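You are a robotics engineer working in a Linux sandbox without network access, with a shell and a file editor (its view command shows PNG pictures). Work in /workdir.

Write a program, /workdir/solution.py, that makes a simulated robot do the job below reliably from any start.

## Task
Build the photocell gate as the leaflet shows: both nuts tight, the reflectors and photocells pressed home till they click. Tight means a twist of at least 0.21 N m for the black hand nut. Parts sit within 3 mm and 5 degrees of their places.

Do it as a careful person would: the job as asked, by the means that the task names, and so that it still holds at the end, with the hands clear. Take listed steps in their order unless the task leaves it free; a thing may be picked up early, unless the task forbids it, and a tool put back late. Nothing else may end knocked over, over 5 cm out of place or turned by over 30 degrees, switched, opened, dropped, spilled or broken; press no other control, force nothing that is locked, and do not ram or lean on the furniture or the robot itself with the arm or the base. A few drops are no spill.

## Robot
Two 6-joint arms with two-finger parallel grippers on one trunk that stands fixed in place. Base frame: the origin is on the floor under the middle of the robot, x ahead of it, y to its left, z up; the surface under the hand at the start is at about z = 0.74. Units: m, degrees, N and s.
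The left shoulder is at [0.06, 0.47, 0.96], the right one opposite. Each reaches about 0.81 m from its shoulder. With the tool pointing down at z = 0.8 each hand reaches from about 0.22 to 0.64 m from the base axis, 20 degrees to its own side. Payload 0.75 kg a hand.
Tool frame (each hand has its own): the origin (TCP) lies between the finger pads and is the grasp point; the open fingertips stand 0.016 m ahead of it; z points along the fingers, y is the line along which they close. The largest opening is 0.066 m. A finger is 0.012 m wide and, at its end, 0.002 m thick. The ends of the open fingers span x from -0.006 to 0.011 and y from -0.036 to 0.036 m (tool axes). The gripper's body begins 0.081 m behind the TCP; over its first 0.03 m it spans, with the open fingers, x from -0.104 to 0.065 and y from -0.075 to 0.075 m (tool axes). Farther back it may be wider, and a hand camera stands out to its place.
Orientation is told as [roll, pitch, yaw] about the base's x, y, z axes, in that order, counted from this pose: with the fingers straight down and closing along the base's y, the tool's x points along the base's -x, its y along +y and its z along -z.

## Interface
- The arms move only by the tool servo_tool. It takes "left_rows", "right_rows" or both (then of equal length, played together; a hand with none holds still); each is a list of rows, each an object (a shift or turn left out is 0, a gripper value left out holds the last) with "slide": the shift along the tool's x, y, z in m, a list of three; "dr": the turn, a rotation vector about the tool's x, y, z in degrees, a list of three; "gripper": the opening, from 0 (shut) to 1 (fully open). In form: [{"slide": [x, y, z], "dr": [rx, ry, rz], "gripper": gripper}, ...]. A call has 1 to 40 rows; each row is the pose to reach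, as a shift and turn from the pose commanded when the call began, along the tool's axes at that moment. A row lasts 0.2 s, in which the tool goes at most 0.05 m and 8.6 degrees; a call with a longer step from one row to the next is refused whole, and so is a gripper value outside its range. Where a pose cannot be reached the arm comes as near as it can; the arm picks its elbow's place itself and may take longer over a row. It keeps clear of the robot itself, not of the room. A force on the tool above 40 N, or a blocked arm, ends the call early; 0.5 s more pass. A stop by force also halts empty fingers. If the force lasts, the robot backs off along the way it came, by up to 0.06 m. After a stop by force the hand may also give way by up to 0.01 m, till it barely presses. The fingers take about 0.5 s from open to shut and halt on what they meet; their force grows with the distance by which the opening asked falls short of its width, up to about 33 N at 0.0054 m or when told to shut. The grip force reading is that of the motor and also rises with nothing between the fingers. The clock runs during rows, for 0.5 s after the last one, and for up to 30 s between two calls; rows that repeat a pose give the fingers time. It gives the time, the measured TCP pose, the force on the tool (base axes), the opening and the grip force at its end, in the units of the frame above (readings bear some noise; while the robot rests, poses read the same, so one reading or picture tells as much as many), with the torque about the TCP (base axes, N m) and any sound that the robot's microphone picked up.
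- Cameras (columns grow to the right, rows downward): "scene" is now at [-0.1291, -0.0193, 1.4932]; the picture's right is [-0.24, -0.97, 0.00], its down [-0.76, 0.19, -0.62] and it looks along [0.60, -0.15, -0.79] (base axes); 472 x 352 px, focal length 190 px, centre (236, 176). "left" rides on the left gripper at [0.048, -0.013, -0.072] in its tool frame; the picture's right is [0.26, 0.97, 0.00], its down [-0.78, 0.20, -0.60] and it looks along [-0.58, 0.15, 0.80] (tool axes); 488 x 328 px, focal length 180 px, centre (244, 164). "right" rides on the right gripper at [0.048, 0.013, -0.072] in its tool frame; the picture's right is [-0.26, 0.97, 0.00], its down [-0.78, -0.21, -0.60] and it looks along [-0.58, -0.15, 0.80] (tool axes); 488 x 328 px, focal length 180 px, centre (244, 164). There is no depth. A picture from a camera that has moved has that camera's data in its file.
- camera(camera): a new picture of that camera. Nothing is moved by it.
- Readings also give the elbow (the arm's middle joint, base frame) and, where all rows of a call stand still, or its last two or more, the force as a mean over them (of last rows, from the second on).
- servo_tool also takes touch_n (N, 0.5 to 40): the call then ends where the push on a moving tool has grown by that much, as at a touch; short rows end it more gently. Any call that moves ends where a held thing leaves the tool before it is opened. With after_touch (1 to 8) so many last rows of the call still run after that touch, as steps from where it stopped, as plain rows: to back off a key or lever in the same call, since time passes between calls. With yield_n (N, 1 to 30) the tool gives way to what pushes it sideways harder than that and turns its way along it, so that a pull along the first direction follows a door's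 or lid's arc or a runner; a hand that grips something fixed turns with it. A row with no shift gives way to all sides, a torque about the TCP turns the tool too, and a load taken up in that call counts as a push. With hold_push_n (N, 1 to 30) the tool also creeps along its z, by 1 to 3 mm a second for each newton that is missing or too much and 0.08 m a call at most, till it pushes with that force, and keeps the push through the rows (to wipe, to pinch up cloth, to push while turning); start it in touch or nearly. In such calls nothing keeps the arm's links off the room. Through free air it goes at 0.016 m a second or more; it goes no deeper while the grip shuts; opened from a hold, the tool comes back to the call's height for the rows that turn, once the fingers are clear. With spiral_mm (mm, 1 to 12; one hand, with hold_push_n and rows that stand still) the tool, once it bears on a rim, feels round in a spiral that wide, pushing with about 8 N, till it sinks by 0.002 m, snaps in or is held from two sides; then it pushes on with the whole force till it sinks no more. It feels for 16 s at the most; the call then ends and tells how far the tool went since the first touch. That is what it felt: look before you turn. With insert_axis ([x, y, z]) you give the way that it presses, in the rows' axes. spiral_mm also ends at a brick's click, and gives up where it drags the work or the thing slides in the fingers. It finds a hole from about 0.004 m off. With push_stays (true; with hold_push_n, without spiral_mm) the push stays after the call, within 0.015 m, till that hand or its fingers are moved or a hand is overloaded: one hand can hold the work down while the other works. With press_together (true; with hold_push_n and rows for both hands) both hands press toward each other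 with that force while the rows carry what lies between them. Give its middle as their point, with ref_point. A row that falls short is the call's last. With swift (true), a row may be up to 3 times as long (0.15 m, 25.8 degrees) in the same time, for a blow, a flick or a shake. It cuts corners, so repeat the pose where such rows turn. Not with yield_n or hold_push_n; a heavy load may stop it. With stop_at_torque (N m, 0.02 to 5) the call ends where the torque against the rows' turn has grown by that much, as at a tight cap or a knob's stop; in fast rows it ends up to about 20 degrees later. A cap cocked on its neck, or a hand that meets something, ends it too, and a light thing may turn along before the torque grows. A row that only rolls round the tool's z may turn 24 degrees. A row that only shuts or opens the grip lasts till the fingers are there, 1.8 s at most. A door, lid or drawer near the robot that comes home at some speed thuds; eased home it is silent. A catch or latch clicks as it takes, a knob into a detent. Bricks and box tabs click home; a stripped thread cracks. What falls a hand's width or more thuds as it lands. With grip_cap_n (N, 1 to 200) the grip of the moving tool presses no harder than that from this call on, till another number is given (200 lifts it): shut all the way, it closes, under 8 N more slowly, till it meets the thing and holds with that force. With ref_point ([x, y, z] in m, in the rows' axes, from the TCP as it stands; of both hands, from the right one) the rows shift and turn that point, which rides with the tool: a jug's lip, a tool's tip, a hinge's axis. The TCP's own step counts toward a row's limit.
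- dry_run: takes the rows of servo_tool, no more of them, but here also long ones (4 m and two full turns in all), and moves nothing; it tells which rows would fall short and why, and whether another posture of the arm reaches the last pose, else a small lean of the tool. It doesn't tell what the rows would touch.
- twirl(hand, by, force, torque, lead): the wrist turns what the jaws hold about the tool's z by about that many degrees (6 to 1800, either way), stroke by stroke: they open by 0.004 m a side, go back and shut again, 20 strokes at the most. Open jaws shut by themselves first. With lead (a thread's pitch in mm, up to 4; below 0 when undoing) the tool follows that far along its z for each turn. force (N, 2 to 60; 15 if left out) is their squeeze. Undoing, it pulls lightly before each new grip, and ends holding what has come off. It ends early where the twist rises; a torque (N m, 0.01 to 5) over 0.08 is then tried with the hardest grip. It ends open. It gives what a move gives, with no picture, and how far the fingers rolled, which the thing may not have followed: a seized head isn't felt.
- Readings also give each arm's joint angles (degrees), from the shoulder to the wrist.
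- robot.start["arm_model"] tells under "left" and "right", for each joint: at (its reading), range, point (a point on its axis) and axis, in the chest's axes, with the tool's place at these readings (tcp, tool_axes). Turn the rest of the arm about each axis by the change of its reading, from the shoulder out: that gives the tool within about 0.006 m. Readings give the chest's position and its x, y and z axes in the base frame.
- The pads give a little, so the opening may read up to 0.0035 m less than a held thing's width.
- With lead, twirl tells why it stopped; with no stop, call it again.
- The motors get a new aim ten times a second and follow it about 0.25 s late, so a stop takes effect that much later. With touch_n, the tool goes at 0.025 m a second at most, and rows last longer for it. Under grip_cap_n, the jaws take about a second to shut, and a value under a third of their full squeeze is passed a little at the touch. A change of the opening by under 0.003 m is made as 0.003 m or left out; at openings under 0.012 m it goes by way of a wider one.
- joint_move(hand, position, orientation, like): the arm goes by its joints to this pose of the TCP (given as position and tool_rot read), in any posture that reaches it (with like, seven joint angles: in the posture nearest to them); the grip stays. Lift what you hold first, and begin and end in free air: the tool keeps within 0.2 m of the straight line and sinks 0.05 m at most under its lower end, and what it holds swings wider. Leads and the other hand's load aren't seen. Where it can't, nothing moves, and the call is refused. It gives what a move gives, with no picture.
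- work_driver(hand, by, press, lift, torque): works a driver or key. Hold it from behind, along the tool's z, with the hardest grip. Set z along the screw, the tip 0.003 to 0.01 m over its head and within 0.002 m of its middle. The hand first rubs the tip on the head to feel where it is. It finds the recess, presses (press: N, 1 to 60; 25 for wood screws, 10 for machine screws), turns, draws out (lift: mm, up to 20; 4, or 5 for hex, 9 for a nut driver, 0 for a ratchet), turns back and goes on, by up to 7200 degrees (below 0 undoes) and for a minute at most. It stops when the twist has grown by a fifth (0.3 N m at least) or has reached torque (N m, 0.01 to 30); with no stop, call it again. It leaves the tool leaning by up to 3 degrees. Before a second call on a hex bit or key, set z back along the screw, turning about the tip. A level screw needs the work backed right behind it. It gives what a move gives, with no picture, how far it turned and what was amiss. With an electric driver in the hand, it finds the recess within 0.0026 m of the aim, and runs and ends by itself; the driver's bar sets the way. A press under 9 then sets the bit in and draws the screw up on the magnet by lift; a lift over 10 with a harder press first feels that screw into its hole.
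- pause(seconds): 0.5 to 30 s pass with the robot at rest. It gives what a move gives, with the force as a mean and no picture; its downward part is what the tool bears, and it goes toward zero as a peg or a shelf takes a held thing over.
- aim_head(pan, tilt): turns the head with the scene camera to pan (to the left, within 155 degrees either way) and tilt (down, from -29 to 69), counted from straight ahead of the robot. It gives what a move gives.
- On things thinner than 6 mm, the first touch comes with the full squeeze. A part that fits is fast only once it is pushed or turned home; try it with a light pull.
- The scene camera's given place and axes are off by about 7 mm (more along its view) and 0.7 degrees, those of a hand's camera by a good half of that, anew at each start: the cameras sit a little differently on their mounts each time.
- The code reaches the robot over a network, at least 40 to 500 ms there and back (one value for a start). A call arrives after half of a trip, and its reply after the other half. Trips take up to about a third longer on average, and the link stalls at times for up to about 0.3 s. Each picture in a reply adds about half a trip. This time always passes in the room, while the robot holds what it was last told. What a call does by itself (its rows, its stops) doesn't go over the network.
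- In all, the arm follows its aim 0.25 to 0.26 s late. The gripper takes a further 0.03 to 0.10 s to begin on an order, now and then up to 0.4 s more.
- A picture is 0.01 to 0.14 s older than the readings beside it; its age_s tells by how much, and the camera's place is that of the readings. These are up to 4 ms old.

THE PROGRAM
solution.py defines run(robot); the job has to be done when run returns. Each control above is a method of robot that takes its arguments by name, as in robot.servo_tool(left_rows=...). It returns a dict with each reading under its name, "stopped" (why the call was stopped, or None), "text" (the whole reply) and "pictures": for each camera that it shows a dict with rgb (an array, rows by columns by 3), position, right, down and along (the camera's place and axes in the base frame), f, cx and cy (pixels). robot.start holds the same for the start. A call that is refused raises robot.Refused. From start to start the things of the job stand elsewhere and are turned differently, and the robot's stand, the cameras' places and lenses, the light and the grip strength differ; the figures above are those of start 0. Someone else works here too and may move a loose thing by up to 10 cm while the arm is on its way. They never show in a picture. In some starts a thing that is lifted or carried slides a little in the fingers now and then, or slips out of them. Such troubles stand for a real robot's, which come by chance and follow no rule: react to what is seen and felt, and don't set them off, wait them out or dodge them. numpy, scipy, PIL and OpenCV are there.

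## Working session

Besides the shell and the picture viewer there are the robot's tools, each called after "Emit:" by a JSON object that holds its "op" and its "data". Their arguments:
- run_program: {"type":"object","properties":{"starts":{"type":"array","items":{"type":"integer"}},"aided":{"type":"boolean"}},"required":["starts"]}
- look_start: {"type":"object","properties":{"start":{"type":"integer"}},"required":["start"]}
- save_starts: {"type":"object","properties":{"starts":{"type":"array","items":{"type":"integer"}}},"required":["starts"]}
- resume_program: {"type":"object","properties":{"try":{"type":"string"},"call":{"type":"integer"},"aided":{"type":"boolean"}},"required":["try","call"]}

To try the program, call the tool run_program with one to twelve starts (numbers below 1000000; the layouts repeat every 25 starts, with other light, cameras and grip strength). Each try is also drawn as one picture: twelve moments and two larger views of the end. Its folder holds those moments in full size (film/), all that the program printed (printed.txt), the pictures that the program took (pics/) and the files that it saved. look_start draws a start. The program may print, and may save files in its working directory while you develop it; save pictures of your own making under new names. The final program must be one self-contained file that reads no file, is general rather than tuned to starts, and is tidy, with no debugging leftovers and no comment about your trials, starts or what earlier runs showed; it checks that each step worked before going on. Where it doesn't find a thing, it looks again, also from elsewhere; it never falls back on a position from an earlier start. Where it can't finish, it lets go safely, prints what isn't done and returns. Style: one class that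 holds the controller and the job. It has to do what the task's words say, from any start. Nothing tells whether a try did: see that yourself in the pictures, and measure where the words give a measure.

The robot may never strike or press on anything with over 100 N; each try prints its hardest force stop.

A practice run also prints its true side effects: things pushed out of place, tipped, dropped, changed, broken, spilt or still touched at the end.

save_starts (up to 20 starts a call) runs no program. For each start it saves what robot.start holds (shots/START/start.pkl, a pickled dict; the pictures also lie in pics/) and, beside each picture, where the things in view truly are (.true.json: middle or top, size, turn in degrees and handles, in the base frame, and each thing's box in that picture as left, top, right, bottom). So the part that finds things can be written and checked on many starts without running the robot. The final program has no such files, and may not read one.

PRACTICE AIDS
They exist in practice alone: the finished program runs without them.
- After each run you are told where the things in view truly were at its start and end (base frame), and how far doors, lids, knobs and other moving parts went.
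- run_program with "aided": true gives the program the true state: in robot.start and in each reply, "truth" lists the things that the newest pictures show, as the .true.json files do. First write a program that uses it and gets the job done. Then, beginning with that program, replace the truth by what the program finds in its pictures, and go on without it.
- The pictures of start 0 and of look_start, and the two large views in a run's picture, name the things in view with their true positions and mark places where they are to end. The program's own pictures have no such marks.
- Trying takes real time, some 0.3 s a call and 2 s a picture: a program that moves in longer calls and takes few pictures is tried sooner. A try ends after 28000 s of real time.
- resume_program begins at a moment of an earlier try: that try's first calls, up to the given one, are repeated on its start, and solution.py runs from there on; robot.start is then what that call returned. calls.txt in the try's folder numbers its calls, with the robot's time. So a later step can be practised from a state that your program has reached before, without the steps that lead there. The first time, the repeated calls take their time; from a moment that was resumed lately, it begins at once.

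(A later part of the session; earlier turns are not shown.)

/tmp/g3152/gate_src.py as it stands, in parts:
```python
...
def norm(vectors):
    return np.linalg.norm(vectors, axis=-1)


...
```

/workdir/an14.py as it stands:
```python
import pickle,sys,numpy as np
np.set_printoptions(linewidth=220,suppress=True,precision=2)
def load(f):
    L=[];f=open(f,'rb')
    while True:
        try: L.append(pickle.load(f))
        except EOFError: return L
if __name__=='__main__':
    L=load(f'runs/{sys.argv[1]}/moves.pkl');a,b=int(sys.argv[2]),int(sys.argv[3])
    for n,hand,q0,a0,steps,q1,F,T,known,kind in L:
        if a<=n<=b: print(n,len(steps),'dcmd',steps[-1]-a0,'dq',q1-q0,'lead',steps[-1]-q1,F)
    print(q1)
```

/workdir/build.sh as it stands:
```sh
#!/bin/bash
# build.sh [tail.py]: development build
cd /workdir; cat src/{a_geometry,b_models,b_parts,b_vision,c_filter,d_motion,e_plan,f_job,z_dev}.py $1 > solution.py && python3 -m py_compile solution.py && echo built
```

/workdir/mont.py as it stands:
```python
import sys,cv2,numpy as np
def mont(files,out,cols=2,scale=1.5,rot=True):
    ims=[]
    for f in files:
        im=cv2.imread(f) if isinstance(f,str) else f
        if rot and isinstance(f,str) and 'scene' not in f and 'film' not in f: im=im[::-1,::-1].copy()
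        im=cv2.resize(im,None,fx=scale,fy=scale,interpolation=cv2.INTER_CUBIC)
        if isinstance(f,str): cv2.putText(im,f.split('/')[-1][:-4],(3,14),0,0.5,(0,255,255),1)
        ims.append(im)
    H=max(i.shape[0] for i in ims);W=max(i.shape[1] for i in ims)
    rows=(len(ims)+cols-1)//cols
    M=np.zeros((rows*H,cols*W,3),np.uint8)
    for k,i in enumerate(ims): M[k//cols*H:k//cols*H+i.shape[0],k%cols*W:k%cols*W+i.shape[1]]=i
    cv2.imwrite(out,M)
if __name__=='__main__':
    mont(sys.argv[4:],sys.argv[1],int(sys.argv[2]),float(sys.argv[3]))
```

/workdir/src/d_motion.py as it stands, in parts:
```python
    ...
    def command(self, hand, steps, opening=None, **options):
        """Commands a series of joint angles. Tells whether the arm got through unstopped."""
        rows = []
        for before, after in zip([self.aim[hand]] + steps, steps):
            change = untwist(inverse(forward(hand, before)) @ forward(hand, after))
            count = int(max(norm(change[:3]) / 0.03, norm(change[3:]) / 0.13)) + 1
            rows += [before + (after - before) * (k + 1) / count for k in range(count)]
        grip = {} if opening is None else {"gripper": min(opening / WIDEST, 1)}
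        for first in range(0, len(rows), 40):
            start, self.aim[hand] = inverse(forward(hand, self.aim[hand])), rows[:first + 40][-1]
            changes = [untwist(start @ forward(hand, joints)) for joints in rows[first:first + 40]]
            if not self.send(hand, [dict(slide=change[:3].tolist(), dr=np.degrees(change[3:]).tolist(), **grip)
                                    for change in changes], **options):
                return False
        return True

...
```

```bash
cd /workdir; python3 - <<'EOF'
p='src/d_motion.py';s=open(p).read()
s=s.replace("count = int(max(norm(change[:3]) / 0.03, norm(change[3:]) / 0.13)) + 1","count = int(max(norm(change[:3]) / 0.03, norm(change[3:]) / 0.13, np.abs(after - before).max() / 8.2)) + 1")
open(p,'w').write(s)
EOF
./build.sh t5.py
```

```text
built
```

Emit:
{"op": "resume_program", "data": {"try": "018_start3", "call": 467, "aided": true}}

```text
start 3: the program ran to its end; ended at 1019 s after 109 calls; force stops 0; side effects: none; picture: runs/020_start3/film.png
truly, at the start (base frame, m): gate base middle [0.41, 0.052, 0.759], turned -3.0 degrees; gate post middle [0.56, 0.296, 0.816], turned -90.0 degrees; guide block middle [0.262, 0.256, 0.755], turned -24.0 degrees; gate post middle [0.56, 0.244, 0.816], turned -90.0 degrees; guide block middle [0.485, 0.165, 0.755], turned -11.0 degrees; cross bar middle [0.61, 0.059, 0.747], turned -81.0 degrees; black hand nut middle [0.529, -0.119, 0.748], turned 174.0 degrees; black hand nut middle [0.703, -0.182, 0.748], turned 120.0 degrees; barrel photocell middle [0.387, -0.217, 0.783], turned -116.0 degrees; reflector middle [0.445, -0.137, 0.747], turned 144.0 degrees; barrel photocell middle [0.538, -0.043, 0.783], turned -89.0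 degrees; reflector middle [0.367, -0.281, 0.747], turned 156.0 degrees; barrel photocell middle [0.527, -0.251, 0.783], turned -87.0 degrees; reflector middle [0.53, -0.301, 0.747], turned -128.0 degrees
truly, at the end (base frame, m): gate base middle [0.375, 0.257, 0.759], turned 68.0 degrees; gate post middle [0.335, 0.157, 0.825], turned -112.0 degrees; guide block middle [0.415, 0.357, 0.793], turned 66.0 degrees; gate post middle [0.415, 0.357, 0.825], turned -24.0 degrees; guide block middle [0.335, 0.157, 0.793], turned 68.0 degrees; cross bar middle [0.375, 0.257, 0.875], turned -112.0 degrees; black hand nut middle [0.415, 0.357, 0.891], turned -22.0 degrees; black hand nut middle [0.703, -0.182, 0.748], turned 120.0 degrees; barrel photocell middle [0.387, -0.217, 0.783], turned -116.0 degrees; reflector middle [0.394, 0.305, 0.761], turned -163.0 degrees; barrel photocell middle [0.538, -0.043, 0.783], turned -89.0 degrees; reflector middle [0.375, 0.257, 0.761], turned -164.0 degrees; barrel photocell middle [0.527, -0.251, 0.783], turned -87.0 degrees; reflector middle [0.355, 0.208, 0.761], turned -90.0 degrees
-0.28, 0.22] F [-5.5, 0.2, 0.0] grip 25.6 21.2 pad [-97.4   1.2 156.1]
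[556 997s] step j6 92.8 lag -0.30 T [0.09, 0.11, 0.18] F [1.7, -2.5, 0.1] grip 23.9 20.8 pad [-96.7   1.9 156.1]
[557 998s] step j6 91.7 lag -0.66 T [-0.07, -0.28, 0.2] F [-4.3, 0.4, 0.3] grip 24.4 20.6 pad [-96.6   1.6 156.2]
[558 999s] step j6 90.2 lag -0.69 T [-0.07, -0.03, 0.27] F [-1.1, -2.4, -0.3] grip 22.5 20.4 pad [-96.3   1.9 156.2]
[559 1001s] step j6 88.5 lag -0.47 T [0.01, 0.11, 0.22] F [3.2, -3.0, 1.8] grip 27.8 19.8 pad [-96.3   1.9 156.1]
[560 1002s] step j6 87.5 lag -1.01 T [0.02, 0.05, 0.36] F [2.3, -3.4, 1.2] grip 27.7 19.7 pad [-96.2   1.9 156.1]
[561 1003s] step j6 86.1 lag -1.08 T [0.05, 0.12, 0.47] F [-1.3, -1.6, 2.9] grip 27.6 19.7 pad [-96.2   1.8 156.1]
[562 1004s] step j6 81.3 lag -1.30 T [-0.16, -0.12, 0.49] F [-3.0, -2.4, -0.7] grip 26.9 19.6 pad [-95.9   1.2 156.3]
[563 1005s] step j6 75.2 lag -0.21 T [-0.1, -0.07, 0.05] F [-3.7, -0.7, 3.0] grip 27.9 14.0 pad [-94.7   1.1 156.4]
[564 1006s] step j6 70.7 lag -0.74 T [-0.03, -0.21, 0.1] F [-4.5, -1.3, 3.4] grip 28.3 11.8 pad [-94.2   1.  156.6]
[565 1007s] step j6 65.5 lag -0.52 T [0.08, 0.04, 0.11] F [1.3, -2.8, 5.0] grip 28.2 10.2 pad [-93.6   0.6 156.6]
  [566] servo_tool: stopped in row 2 (left hand): the held thing left the tool; the commanded pose is now the measured one
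[566 1008s] step j6 60.4 lag 0.00 T [0.0, -0.12, 0.06] F [-4.0, 0.3, 1.2] grip 21.7 0.0 pad [-93.7  -2.4 158. ]
[567 1009s] step j6 55.9 lag -0.50 T [-0.04, 0.12, 0.19] F [-2.5, -0.6, 1.2] grip 21.8 0.0 pad [-93.3  -2.3 158. ]
[568 1010s] step j6 50.5 lag -0.13 T [-0.03, 0.06, 0.16] F [-1.9, -0.9, 1.7] grip 21.5 0.0 pad [-93.1  -2.3 157.9]
[569 1011s] step j6 45.9 lag -0.51 T [-0.08, -0.1, 0.18] F [-2.8, -0.2, 1.2] grip 21.0 0.0 pad [-93.   -2.2 157.9]
[570 1012s] step j6 40.5 lag -0.11 T [0.0, 0.03, 0.15] F [-0.2, -2.1, 2.6] grip 21.3 0.0 pad [-92.9  -2.3 157.9]
[571 1013s] step j6 35.7 lag -0.31 T [-0.09, -0.07, 0.21] F [-2.3, -0.1, 1.8] grip 21.6 0.0 pad [-92.8  -2.3 157.9]
[572 1014s] step j6 30.8 lag -0.44 T [-0.04, 0.05, 0.16] F [-5.6, 1.5, 1.7] grip 21.2 0.0 pad [-92.7  -2.4 157.9]
[573 1015s] step j6 25.6 lag -0.25 T [-0.02, 0.09, 0.13] F [-5.2, 1.7, 1.4] grip 21.8 0.0 pad [-92.7  -2.4 158. ]
[576 1019s] nut est [-107.3    1.2  151. ] z-axis [ 0.6 -2.1] yaw 36.7 fit 0.76 0.99 0.87 TRUE [-107.7   -0.4  151. ] tilt 0 yaw 0 bar est [ -0.2   1.4 134.4] z-axis [ 0.2 -0.6] yaw -0.1 fit 0.93 0.95 0.46 TRUE [ -0.   0. 135.] tilt 0 yaw 0
```

```bash
cd /workdir; cut -c1-200 runs/020_start3/printed.txt | head -48
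```

```text
restored /workdir/runs/018_start3/ck_on.pkl
[467 765s] start j6 86.2 lag 0.54 T [0.01, 0.17, -0.06] F [0.8, 0.6, 5.7] grip 27.1 28.2 pad [-108.2    1.5  156.8]
[468 772s] turned j6 -159.5 lag -0.52 T [-0.06, 0.07, 0.18] F [3.6, -0.8, 3.7] grip 25.3 27.4 pad [-105.9    1.7  155.9]
[472 783s] nut est [-107.8    1.8  157.7] z-axis [ 2.3 -1.5] yaw 39.0 fit 0.74 1.00 1.00 TRUE [-107.7   -0.4  158. ] tilt 0 yaw -45
[474 788s] gripped j6 157.1 lag -0.08 T [-0.09, -0.05, 0.03] F [-0.4, 0.5, -0.3] grip 5.5 28.0 pad [-108.4    3.7  166.5]
[475 796s] turned j6 -159.5 lag -0.46 T [-0.1, -0.03, 0.18] F [0.3, -0.6, 0.8] grip 7.8 27.7 pad [-109.6    4.4  167.4]
[479 807s] nut est [-108.2    1.9  157.3] z-axis [ 1.7 -1.5] yaw 38.6 fit 0.78 1.00 1.00 TRUE [-107.7   -0.4  157. ] tilt 0 yaw 7
[482 813s] gripped j6 159.9 lag -0.04 T [0.11, 0.06, -0.01] F [-1.3, 0.6, -0.1] grip 7.0 27.8 pad [-107.7    1.8  162.3]
[484 823s] turned j6 -159.3 lag -0.67 T [0.08, -0.11, 0.14] F [-7.0, 2.2, 0.2] grip 7.1 27.7 pad [-108.     0.2  161.8]
[488 834s] nut est [-108.1    1.9  156. ] z-axis [ 1.5 -1.7] yaw 38.3 fit 0.78 0.99 1.00 TRUE [-107.7   -0.4  156. ] tilt 0 yaw -40
[489 837s] gripped j6 159.8 lag 0.15 T [0.1, 0.08, -0.01] F [2.7, -0.5, -0.4] grip 7.0 28.1 pad [-107.1    1.7  162.2]
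[491 846s] turned j6 -159.8 lag -0.21 T [0.09, -0.11, 0.1] F [-4.1, 1.4, 0.0] grip 6.9 27.8 pad [-107.9   -0.   161.8]
[495 857s] nut est [-107.9    2.   155.3] z-axis [ 1.3 -1.8] yaw 37.8 fit 0.77 0.98 1.00 TRUE [-107.7   -0.4  155. ] tilt 0 yaw 4
[497 862s] gripped j6 159.7 lag 0.18 T [0.04, 0.12, -0.05] F [-1.8, 0.9, 0.1] grip 7.5 28.0 pad [-107.5    2.1  161.9]
[499 872s] turned j6 -159.8 lag -0.21 T [-0.02, 0.04, 0.12] F [0.8, -0.7, 0.0] grip 6.3 27.8 pad [-108.     2.4  161.8]
[503 882s] nut est [-107.9    1.7  154. ] z-axis [ 1.2 -1.9] yaw 37.5 fit 0.76 0.99 1.00 TRUE [-107.7   -0.4  154. ] tilt 0 yaw -40
[506 889s] gripped j6 159.8 lag 0.24 T [0.04, -0.09, 0.0] F [-0.1, 0.0, 0.5] grip 6.8 28.0 pad [-107.5    0.5  159.2]
[508 898s] turned j6 -159.8 lag -0.25 T [-0.14, -0.09, 0.17] F [-5.0, 2.0, 0.6] grip 6.4 27.8 pad [-107.1    0.4  158.9]
[512 909s] nut est [-107.6    1.7  152.7] z-axis [ 1.  -1.9] yaw 37.2 fit 0.73 1.00 1.00 TRUE [-106.8    0.   153. ] tilt 0 yaw 5
[513 912s] gripped j6 159.9 lag 0.12 T [0.16, 0.04, -0.05] F [2.9, -0.2, 2.9] grip 6.2 28.0 pad [-107.3    1.9  158.2]
[515 922s] turned j6 -159.3 lag -0.66 T [0.1, 0.16, 0.16] F [-1.6, 1.2, 0.5] grip 6.0 27.8 pad [-109.     0.4  158.1]
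[519 933s] nut est [-108.     1.8  151.6] z-axis [ 0.9 -1.9] yaw 37.0 fit 0.79 0.99 1.00 TRUE [-107.7   -0.4  151. ] tilt 0 yaw -39
[520 936s] gripped j6 159.9 lag 0.07 T [0.16, 0.03, 0.02] F [-0.6, 0.6, -0.3] grip 6.9 27.8 pad [-108.1    1.   158.3]
  [521] servo_tool: stopped in row 14 (left hand): the held thing left the tool; the commanded pose is now the measured one
[521 940s] turned j6 56.0 lag 0.00 T [0.05, 0.09, -0.1] F [2.1, -1.7, 2.4] grip 7.8 16.6 pad [-97.9  -0.6 158.1]
[524 945s] nut est [-108.     1.8  151.6] z-axis [ 0.9 -1.9] yaw 37.0 fit 0.23 0.73 0.82 TRUE [-107.7   -5.8  151. ] tilt 3 yaw 13
[528 953s] gripped j6 159.5 lag -0.28 T [0.1, 0.1, -0.02] F [0.5, 0.6, 0.0] grip 6.1 27.8 pad [-108.2    1.5  154.9]
  [529] servo_tool: stopped in row 8 (left hand): the held thing left the tool; the commanded pose is now the measured one
[529 955s] turned j6 98.8 lag 0.00 T [0.02, -0.05, 0.02] F [-0.4, -1.3, -1.3] grip 5.8 18.1 pad [-97.4   2.9 155. ]
[532 959s] nut est [-108.     1.7  152.3] z-axis [ 0.9 -2.2] yaw 37.0 fit 0.70 0.99 0.85 TRUE [-107.9   -2.6  151. ] tilt 1 yaw 9
[536 967s] gripped j6 158.9 lag 0.20 T [0.07, 0.21, 0.06] F [7.4, 0.0, 0.0] grip 7.7 27.7 pad [-109.6    0.8  156.2]
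  [537] servo_tool: stopped in row 9 (left hand): the held thing left the tool; the commanded pose is now the measured one
[537 970s] turned j6 87.4 lag 0.00 T [0.0, -0.11, -0.01] F [0.5, -1.5, -1.6] grip 6.6 18.4 pad [-95.5   1.6 156.4]
[540 974s] nut est [-108.     1.6  152.3] z-axis [ 0.9 -2.2] yaw 37.0 fit 0.44 0.96 0.83 TRUE [-107.7   -5.8  151. ] tilt 2 yaw 8
[544 982s] gripped j6 159.1 lag -0.21 T [-0.18, -0.02, -0.07] F [-1.1, 0.6, -0.3] grip 6.5 27.8 pad [-108.7    1.7  155.5]
  [545] servo_tool: stopped in row 9 (left hand): the held thing left the tool; the commanded pose is now the measured one
[545 985s] turned j6 89.5 lag 0.00 T [0.01, -0.07, 0.05] F [-0.5, -1.4, 0.5] grip 1.7 14.4 pad [-95.5   1.9 156.1]
[549 989s] nut est [-107.4    1.4  151.2] z-axis [ 0.7 -2.3] yaw 36.8 fit 0.74 0.99 1.00 TRUE [-107.7   -0.4  151. ] tilt 0 yaw 5
[550 990s] checkpoint down
[551 992s] gripped j6 99.9 lag 0.15 T [0.02, -0.03, -0.09] F [2.1, -0.5, 0.6] grip 28.1 22.2 pad [-98.3   2.1 156.1]
[552 993s] step j6 98.8 lag -0.32 T [0.02, -0.19, 0.13] F [-0.1, -0.5, -0.3] grip 26.8 22.0 pad [-98.1   2.  156.1]
[553 994s] step j6 97.2 lag -0.22 T [-0.02, -0.18, 0.15] F [-3.0, -0.6, 0.2] grip 26.7 21.7 pad [-97.8   1.9 156.1]
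[554 995s] step j6 96.3 lag -0.79 T [-0.13, -0.27, 0.24] F [-5.5, -0.5, -0.3] grip 26.2 21.5 pad [-97.7   1.6 156.1]
[555 996s] step j6 94.8 lag -0.80 T [-0.12, -0.28, 0.22] F [-5.5, 0.2, 0.0] grip 25.6 21.2 pad [-97.4   1.2 156.1]
[556 997s] step j6 92.8 lag -0.30 T [0.09, 0.11, 0.18] F [1.7, -2.5, 0.1] grip 23.9 20.8 pad [-96.7   1.9 156.1]
[557 998s] step j6 91.7 lag -0.66 T [-0.07, -0.28, 0.2] F [-4.3, 0.4, 0.3] grip 24.4 20.6 pad [-96.6   1.6 156.2]
[558 999s] step j6 90.2 lag -0.69 T [-0.07, -0.03, 0.27] F [-1.1, -2.4, -0.3] grip 22.5 20.4 pad [-96.3   1.9 156.2]
[559 1001s] step j6 88.5 lag -0.47 T [0.01, 0.11, 0.22] F [3.2, -3.0, 1.8] grip 27.8 19.8 pad [-96.3   1.9 156.1]
```

```bash
cd /workdir; for s in 20 5 11; do echo == $s; grep -v "^  File\|^    \|Traceback\|checkpoint\|press\|probe\|snap\| est .*TRUE" runs/014_start$s/printed.txt | cut -c1-130 | grep -v "settle" | awk '!s[$0]++' | head -48; done
```

```text
== 20
[27 62s] tow base (362,32,741 y83 t0) 15.3 ('left', '(374,252,741 y87 t0)', ['block', 'block'])
[27 62s] pick left block (386,347,740 y1 t0) lean 0
[37 79s]   holds 27.0 in hand off [ 0.2  0.2 -0.3 -0.5 -0.3 -0.2] 0.92 0.96
[44 91s]   put at (380,480,740 y2 t0) now (382,479,740 y1 t0) 0.91 1.00
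[44 91s] tow base (362,33,741 y83 t0) 15.3 ('left', '(374,252,741 y87 t0)', ['block'])
[44 91s] pick left block (406,251,740 y17 t0) lean 0
[53 105s]   holds 28.2 in hand off [0.2 0.  0.3 0.  0.1 0. ] 0.19 0.10
  [54] servo_tool: stopped in row 1 (left hand): the held thing left the tool; the commanded pose is now the measured one
Setback: the block slipped out of the fingers
[54 108s] tow base (362,31,741 y83 t0) 15.4 ('left', '(373,252,741 y86 t0)', [])
[77 141s] base (370,252,740 y84 t0)
[78 143s] pick right reflector (490,-306,740 y-0 t0) lean 0
[87 161s]   holds 28.2 in hand off [ 0.3  0.1 -0.3  0.  -1.7 -0. ] 0.98 0.99
[94 175s]   put at (340,20,740 y45 t0) now (338,21,740 y46 t0) 0.93 0.99
[94 175s] pick left reflector (338,21,740 y46 t0) lean 0
[103 197s]   holds 28.8 in hand off [ 0.2  0.  -1.  -0.1 -1.3  0. ] 0.98 0.99
[127 231s] pick right reflector (555,-391,740 y0 t0) lean 0
[143 262s]   holds 28.8 in hand off [-1.   0.  -1.2  0.1 -1.9  0. ] 0.96 0.99
[150 277s]   put at (340,20,740 y45 t0) now (338,22,740 y45 t0) 0.96 0.99
[150 277s] pick left reflector (338,22,740 y45 t0) lean 0
[159 300s]   holds 28.8 in hand off [ 0.1  0.1 -1.6 -0.2 -1.3  0. ] 0.97 0.99
[179 327s] pick right reflector (627,-387,739 y1 t0) lean 5
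[188 347s]   holds 28.2 in hand off [-0.6 -0.1 -0.6 -0.1 -0.6 -0. ] 0.94 0.99
[195 363s]   put at (340,20,740 y60 t0) now (339,20,740 y60 t0) 0.97 0.99
[195 363s] pick left reflector (339,20,740 y60 t0) lean 0
[207 390s]   holds 28.8 in hand off [ 0.1 -0.  -0.3 -0.1 -1.8  0. ] 0.99 0.99
[231 424s] pick left post (563,251,745 y90 t0) lean 0
[243 447s]   holds 14.1 in hand off [-0.2 -0.1  1.5 -0.9 -0.6  0.3] 0.79 0.74
[267 483s] pick left post (563,303,745 y90 t0) lean 0
[275 498s]   holds 14.1 in hand off [-0.2 -0.  -0.7  0.3 -0.3  0.3] 0.89 0.87
[299 532s] pick left block (382,481,740 y1 t0) lean 0
[311 554s]   holds 27.0 in hand off [-0.5  0.2  0.4 -0.1 -0.8 -0.3] 0.92 0.68
Setback: no block can be got hold of
[351 622s] FAILED ('block', 108)
== 5
[27 70s] tow base (483,22,741 y85 t0) 12.8 ('left', '(395,238,741 y109 t0)', ['bar'])
[27 70s] pick left bar (371,269,740 y154 t0) lean 0
[35 85s]   holds 31.7 in hand off [-1.  -0.1  0.  -0.1  0.  -0.1] 0.80 0.97
[42 101s]   put at (380,460,740 y178 t0) now (379,460,740 y178 t0) 0.96 1.00
[42 101s] tow base (483,21,741 y85 t0) 12.8 ('left', '(395,238,741 y109 t0)', [])
[70 150s] base (395,244,740 y107 t0)
[71 153s] pick right reflector (388,-233,740 y1 t0) lean 10
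[80 174s]   holds 28.4 in hand off [-0.1 -0.1  0.7 -0.  -0.  -0. ] 0.90 0.99
[87 191s]   put at (320,80,740 y35 t0) now (322,82,740 y34 t0) 0.96 0.99
[87 191s] pick left reflector (322,82,740 y34 t0) lean 0
[96 216s]   holds 28.6 in hand off [-1.3  0.  -1.  -0.1 -0.9  0. ] 0.96 0.99
[120 255s] pick right reflector (570,-89,740 y0 t0) lean 20
[133 285s]   holds 29.0 in hand off [ 0.3 -0.  -1.8 -0.1  0.6  0.1] 0.90 0.99
[140 301s]   put at (320,80,740 y65 t0) now (320,80,740 y65 t0) 0.96 1.00
[140 301s] pick left reflector (320,80,740 y65 t0) lean 0
[149 325s]   holds 28.6 in hand off [-1.7 -0.  -0.4 -0.2 -0.7 -0. ] 0.95 0.99
[173 365s] pick right reflector (508,-216,740 y1 t0) lean 10
[183 389s]   holds 28.3 in hand off [-0.3 -0.2 -2.2  0.1 -1.4  0. ] 0.89 0.99
[190 404s]   put at (320,80,740 y35 t0) now (319,81,740 y36 t0) 0.91 0.99
[190 404s] pick left reflector (319,81,740 y36 t0) lean 0
[200 430s]   holds 28.7 in hand off [-0.6 -0.  -1.3 -0.1 -1.   0. ] 0.94 0.99
[221 466s] pick left post (556,242,744 y90 t0) lean 0
[233 490s]   holds 14.2 in hand off [-1.4  0.   0.9  0.1 -0.3 -0.1] 0.82 0.72
[257 530s] pick left post (556,294,744 y90 t0) lean 0
[265 547s]   holds 14.3 in hand off [-1.1 -0.1  0.6  0.5 -0.9  0. ] 0.84 0.78
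[289 588s] pick left block (332,-28,740 y131 t0) lean 0
[299 612s]   holds 27.0 in hand off [-1.5 -0.  -0.6 -0.1 -0.2 -0. ] 0.85 0.87
[328 668s] pick left block (542,392,740 y38 t0) lean 0
Setback: the block is not where it was
[330 674s] pick left block (486,367,740 y38 t0) lean 0
[338 688s]   holds 27.0 in hand off [-0.4  0.2  0.1  0.  -0.6 -0. ] 0.87 0.98
[360 733s] pick left bar (379,460,740 y178 t0) lean 0
[368 751s]   holds 31.7 in hand off [ 0.3  0.   1.4 -0.3 -0.3 -0. ] 0.88 1.00
RuntimeError: not in
== 11
[27 66s] tow base (477,54,741 y93 t0) 20.5 ('left', '(401,454,741 y101 t0)', ['block'])
[27 66s] pick left block (488,248,740 y59 t0) lean 5
[36 82s]   holds 27.0 in hand off [-0.6  0.4 -1.4 -1.4 -1.8 -0.1] 0.85 1.00
[44 103s]   put at (540,480,740 y-179 t0) now (540,481,740 y-180 t0) 0.96 1.00
[44 103s] tow base (477,55,741 y93 t0) 20.5 ('left', '(401,454,741 y101 t0)', [])
[77 157s] base (404,437,740 y101 t0)
[78 159s] pick left reflector (389,65,740 y-0 t0) lean 0
[92 186s]   holds 28.9 in hand off [-1.1 -0.  -2.2 -0.2 -1.5  0. ] 0.99 0.99
[116 222s] pick right reflector (340,-180,740 y0 t0) lean 0
[125 243s]   holds 28.9 in hand off [ 0.3 -0.1  0.7  0.  -1.4 -0. ] 0.94 0.99
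[132 256s]   put at (320,20,740 y17 t0) now (319,20,740 y17 t0) 0.93 0.99
[132 256s] pick left reflector (319,20,740 y17 t0) lean 0
Setback: the reflector is not where it was
[135 270s] pick left reflector (319,20,740 y17 t0) lean 0
[137 273s] pick left reflector (400,50,740 y0 t0) lean 0
[151 295s]   holds 28.4 in hand off [-0.9 -0.1  1.3  0.  -2.2  0. ] 0.97 0.99
[172 327s] pick right reflector (538,-311,739 y0 t0) lean 0
[184 351s]   holds 28.1 in hand off [ 0.3  0.1 -2.3 -0.  -1.4 -0. ] 0.90 0.99
[191 366s]   put at (320,20,740 y47 t0) now (321,23,740 y47 t0) 0.95 0.99
[191 366s] pick left reflector (321,23,740 y47 t0) lean 0
[201 390s]   holds 28.6 in hand off [-0.7 -0.  -3.1 -0.2 -1.5 -0. ] 0.96 0.99
[239 448s] pick left post (561,256,745 y90 t0) lean 0
[247 468s]   holds 14.0 in hand off [-1.5 -0.  -2.1 -0.4 -0.4 -0.1] 0.86 0.83
[276 513s] pick left post (561,308,745 y90 t0) lean 0
[284 527s]   holds 14.3 in hand off [-0.2 -0.1 -0.1  1.  -1.1  0. ] 0.76 0.87
[308 563s] pick left block (345,168,740 y25 t0) lean 0
[317 582s]   holds 27.0 in hand off [-1.2  0.2  0.6  0.7 -2.8  0.5] 0.83 0.95
[334 616s] pick left block (540,481,740 y180 t0) lean 0
[346 636s]   holds 27.0 in hand off [-0.4  0.2 -0.6  0.5 -2.4  0.2] 0.88 1.00
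[368 677s] tow bar (594,85,739 y83 t0) 7.9 ('left', '(485,94,739 y127 t0)', [])
[396 724s] pick left bar (484,92,739 y128 t0) lean 0
[408 744s]   holds 31.6 in hand off [-1.3 -0.1 -3.4 -0.2 -1.1  0. ] 0.86 0.97
RuntimeError: not in
```

```bash
cd /workdir; ls runs/014_start20/seen | sed -n 14,24p; python3 -c "
from mont import *
import glob
f=[x for x in sorted(glob.glob('runs/014_start20/seen/*.jpg')) if 47<=int(x[-8:-4])<=58]
print(f)
mont(f[:4],'/tmp/m.png',2,0.8,False)
from an14 import load
L=load('runs/014_start20/replies.pkl')
for n in range(48,58):
    name,k,r=L[n];print(n,name,r.get('left_gripper_width'),r.get('left_grasp_force'),r.get('left_position'),[(t['centre'],t['tilt']) for t in r.get('truth',[]) if t['name']=='guide block'] if name=='camera' else r['stopped'])
"
```

```text
0037.jpg
0039.jpg
0044.jpg
0046.jpg
0048.jpg
0052.jpg
0053.jpg
0057.jpg
0059.jpg
0077.jpg
0081.jpg
['runs/014_start20/seen/0048.jpg', 'runs/014_start20/seen/0052.jpg', 'runs/014_start20/seen/0053.jpg', 'runs/014_start20/seen/0057.jpg']
48 camera None None None [([0.404, 0.247, 0.755], 0), ([0.381, 0.474, 0.755], 0)]
49 servo_tool 0.042 0.1 [0.4057, 0.2452, 0.7754] None
50 servo_tool 0.027 25.4 [0.4055, 0.2455, 0.7746] None
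51 servo_tool 0.0282 0.1 [0.4062, 0.2454, 0.8049] None
52 camera None None None [([0.395, 0.279, 0.757], 78), ([0.381, 0.474, 0.755], 0)]
53 camera None None None [([0.396, 0.278, 0.754], 90), ([0.381, 0.474, 0.755], 0)]
54 servo_tool 0.0 19.9 [0.407, 0.245, 0.8059] stopped in row 1 (left hand): the held thing left the tool; the commanded pose is now the measured one
55 joint_move 0.0 19.7 [0.4074, 0.2447, 0.806] None
56 servo_tool 0.0657 0.0 [0.3729, 0.132, 0.8221] None
57 camera None None None [([0.396, 0.278, 0.754], 90), ([0.381, 0.474, 0.755], 0)]
```

```bash
cd /workdir && ls && wc -l src/* t*.py && cat build.sh && cat src/a_geometry.py
```

```text
__pycache__
an1.py
an10.py
an11.py
an12.py
an13.py
an14.py
an2.py
an3.py
an4.py
an5.py
an6.py
an7.py
an8.py
an9.py
build.sh
crop.py
dims.py
exp1.py
exp2.py
exp3.py
exp4.py
fit15.pkl
he.npy
kin.py
lay.py
lib0.py
mont.py
off.py
pics
plantest.py
runs
shots
solution.py
src
start0
t1.py
t2.py
t3.py
t4.py
t5.py
vis0.py
  135 src/a_geometry.py
   72 src/b_models.py
   44 src/b_parts.py
  193 src/b_vision.py
  412 src/c_filter.py
  175 src/d_motion.py
  177 src/e_plan.py
  188 src/f_job.py
   73 src/z_dev.py
   11 t1.py
   26 t2.py
   38 t3.py
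   12 t4.py
   20 t5.py
 1576 total
#!/bin/bash
# build.sh [tail.py]: development build
cd /workdir; cat src/{a_geometry,b_models,b_parts,b_vision,c_filter,d_motion,e_plan,f_job,z_dev}.py $1 > solution.py && python3 -m py_compile solution.py && echo built
"""Builds the photocell gate of the leaflet with two soft arms and their cameras.

One Kalman filter holds the arms' calibration and the poses of all things; every picture updates it by fitting
the edges of part models. The base is slid to where the left arm can work on it from straight above, parts out of
that arm's reach are passed over the table, and each part is fitted and checked in the leaflet's order.
Lengths are in metres and angles in degrees, except that part drawings are in millimetres and twists use radians.
"""
from functools import lru_cache
from heapq import heapify, heappop, heappush
from itertools import islice
from types import SimpleNamespace as Record

import cv2
import numpy as np
from scipy.spatial import ConvexHull, cKDTree
from scipy.spatial.transform import Rotation

MM = 1e-3
TABLE = 0.74
X, Y, Z = np.eye(3)


# ---------------------------------------------------------------- poses

def frame(place=(0, 0, 0), axes=np.eye(3)):
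    pose = np.eye(4)
    pose[:3, :3], pose[:3, 3] = axes, place
    return pose


def twist(vector):
    return frame(vector[:3], cv2.Rodrigues(np.array(vector[3:], float))[0])


def untwist(pose):
    return np.r_[pose[:3, 3], Rotation.from_matrix(pose[:3, :3]).as_rotvec()]


def turn(axis, degrees):
    return frame(axes=cv2.Rodrigues(axis * np.radians(degrees))[0])


def inverse(pose):
    return frame(-pose[:3, 3] @ pose[:3, :3], pose[:3, :3].T)


def apply(pose, points):
    return np.asarray(points) @ pose[:3, :3].T + pose[:3, 3]


def adjoint(pose):
    axes = pose[:3, :3]
    return np.block([[axes, np.cross(pose[:3, 3], axes.T).T], [np.zeros((3, 3)), axes]])


def norm(vectors):
    return np.linalg.norm(vectors, axis=-1)


def unit(vectors):
    return vectors / (norm(vectors)[..., None] + 1e-12)


def angle(a, b):
    return np.degrees(np.arccos(np.clip(unit(a) @ unit(b), -1, 1)))


def heading(vector):
    return np.degrees(np.arctan2(vector[1], vector[0]))


def wrap(degrees, period=360):
    return (degrees + period / 2) % period - period / 2


def grid(*ranges):
    return np.stack(np.meshgrid(*ranges, indexing="ij"), -1).reshape(-1, len(ranges))


def line(start, end, step=5 * MM):
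    """Poses from start (left out) to end on a straight line."""
    change = untwist(inverse(start) @ end)
    count = int(max(norm(change[:3]) / step, norm(change[3:]) / 0.08)) + 1
    return [start @ twist(change * (k + 1) / count) for k in range(count)]


def lifted(pose, height):
    return frame(Z * height) @ pose


# ---------------------------------------------------------------- the arms

HANDS = ("left", "right")
DOWN = turn(Y, 180)
SHOULDER = {"left": np.array([0.06, 0.47, 0.96]), "right": np.array([0.06, -0.47, 0.96])}
JOINT_SIGN = {"left": np.array([-1, 1, 1, -1, 1, -1]), "right": np.ones(6)}
UPPER_ARM, FOREARM, WRIST = np.array([0.05955, 0, 0.3]), 0.3, 0.1997
JOINT_LOW, JOINT_HIGH = np.array([-100, -40, 22, -120, 8, -170]), np.array([100, 70, 160, 120, 122, 170])
CAMERA = {hand: frame([0.048, 0.013 * side, -0.072], Rotation.from_matrix(np.transpose(
    [[-0.2565 * side, 0.9665, 0], [-0.7752, -0.2057 * side, -0.5973], [-0.5773, -0.1532 * side, 0.802]])).as_matrix())
    for hand, side in zip(HANDS, (-1, 1))}


def arm_links(hand, joints):
    """Frames of the upper arm, the forearm, the wrist's housing and the tool."""
    q = joints * JOINT_SIGN[hand]
    upper = frame(SHOULDER[hand]) @ turn(Z, q[0]) @ turn(Y, q[1])
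    fore = upper @ frame(UPPER_ARM) @ turn(Y, q[2])
    wrist = fore @ frame(Z * FOREARM) @ turn(Z, q[3])
    return upper, fore, wrist, wrist @ turn(Y, q[4]) @ turn(Z, q[5]) @ frame(Z * WRIST)


def forward(hand, joints):
    return arm_links(hand, joints)[-1]


def backward(hand, pose):
    """Joint angles for a tool pose, with the elbow up; the arm is fully stretched if the pose is too far."""
    wrist = pose[:3, 3] - pose[:3, 2] * WRIST - SHOULDER[hand]
    upper, span, bend = norm(UPPER_ARM), norm(wrist), np.degrees(np.arctan2(UPPER_ARM[0], UPPER_ARM[2]))
    at_shoulder, at_elbow = np.degrees(np.arccos(np.clip(
        [(upper ** 2 + span ** 2 - FOREARM ** 2) / (2 * upper * span),
         (upper ** 2 + FOREARM ** 2 - span ** 2) / (2 * upper * FOREARM)], -1, 1)))
    q = [heading(wrist), angle(wrist, Z) - at_shoulder - bend, 180 - at_elbow + bend]
    rest = (turn(Z, q[0]) @ turn(Y, q[1] + q[2]))[:3, :3].T @ pose[:3, :3]
    q += [heading(rest[:, 2]), angle(rest[:, 2], Z), heading([-rest[2, 0], rest[2, 1]])]
    return np.array(q) * JOINT_SIGN[hand]


def calibrated(hand, joints, errors):
    """True tool pose, given the errors of the joints (6), the arm's mount (6) and the tool (6 lasting, 6 local)."""
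    mount = frame(SHOULDER[hand]) @ twist(errors[6:12]) @ frame(-SHOULDER[hand])
    return mount @ forward(hand, joints + np.degrees(errors[:6])) @ twist(errors[12:18] + errors[18:])
```

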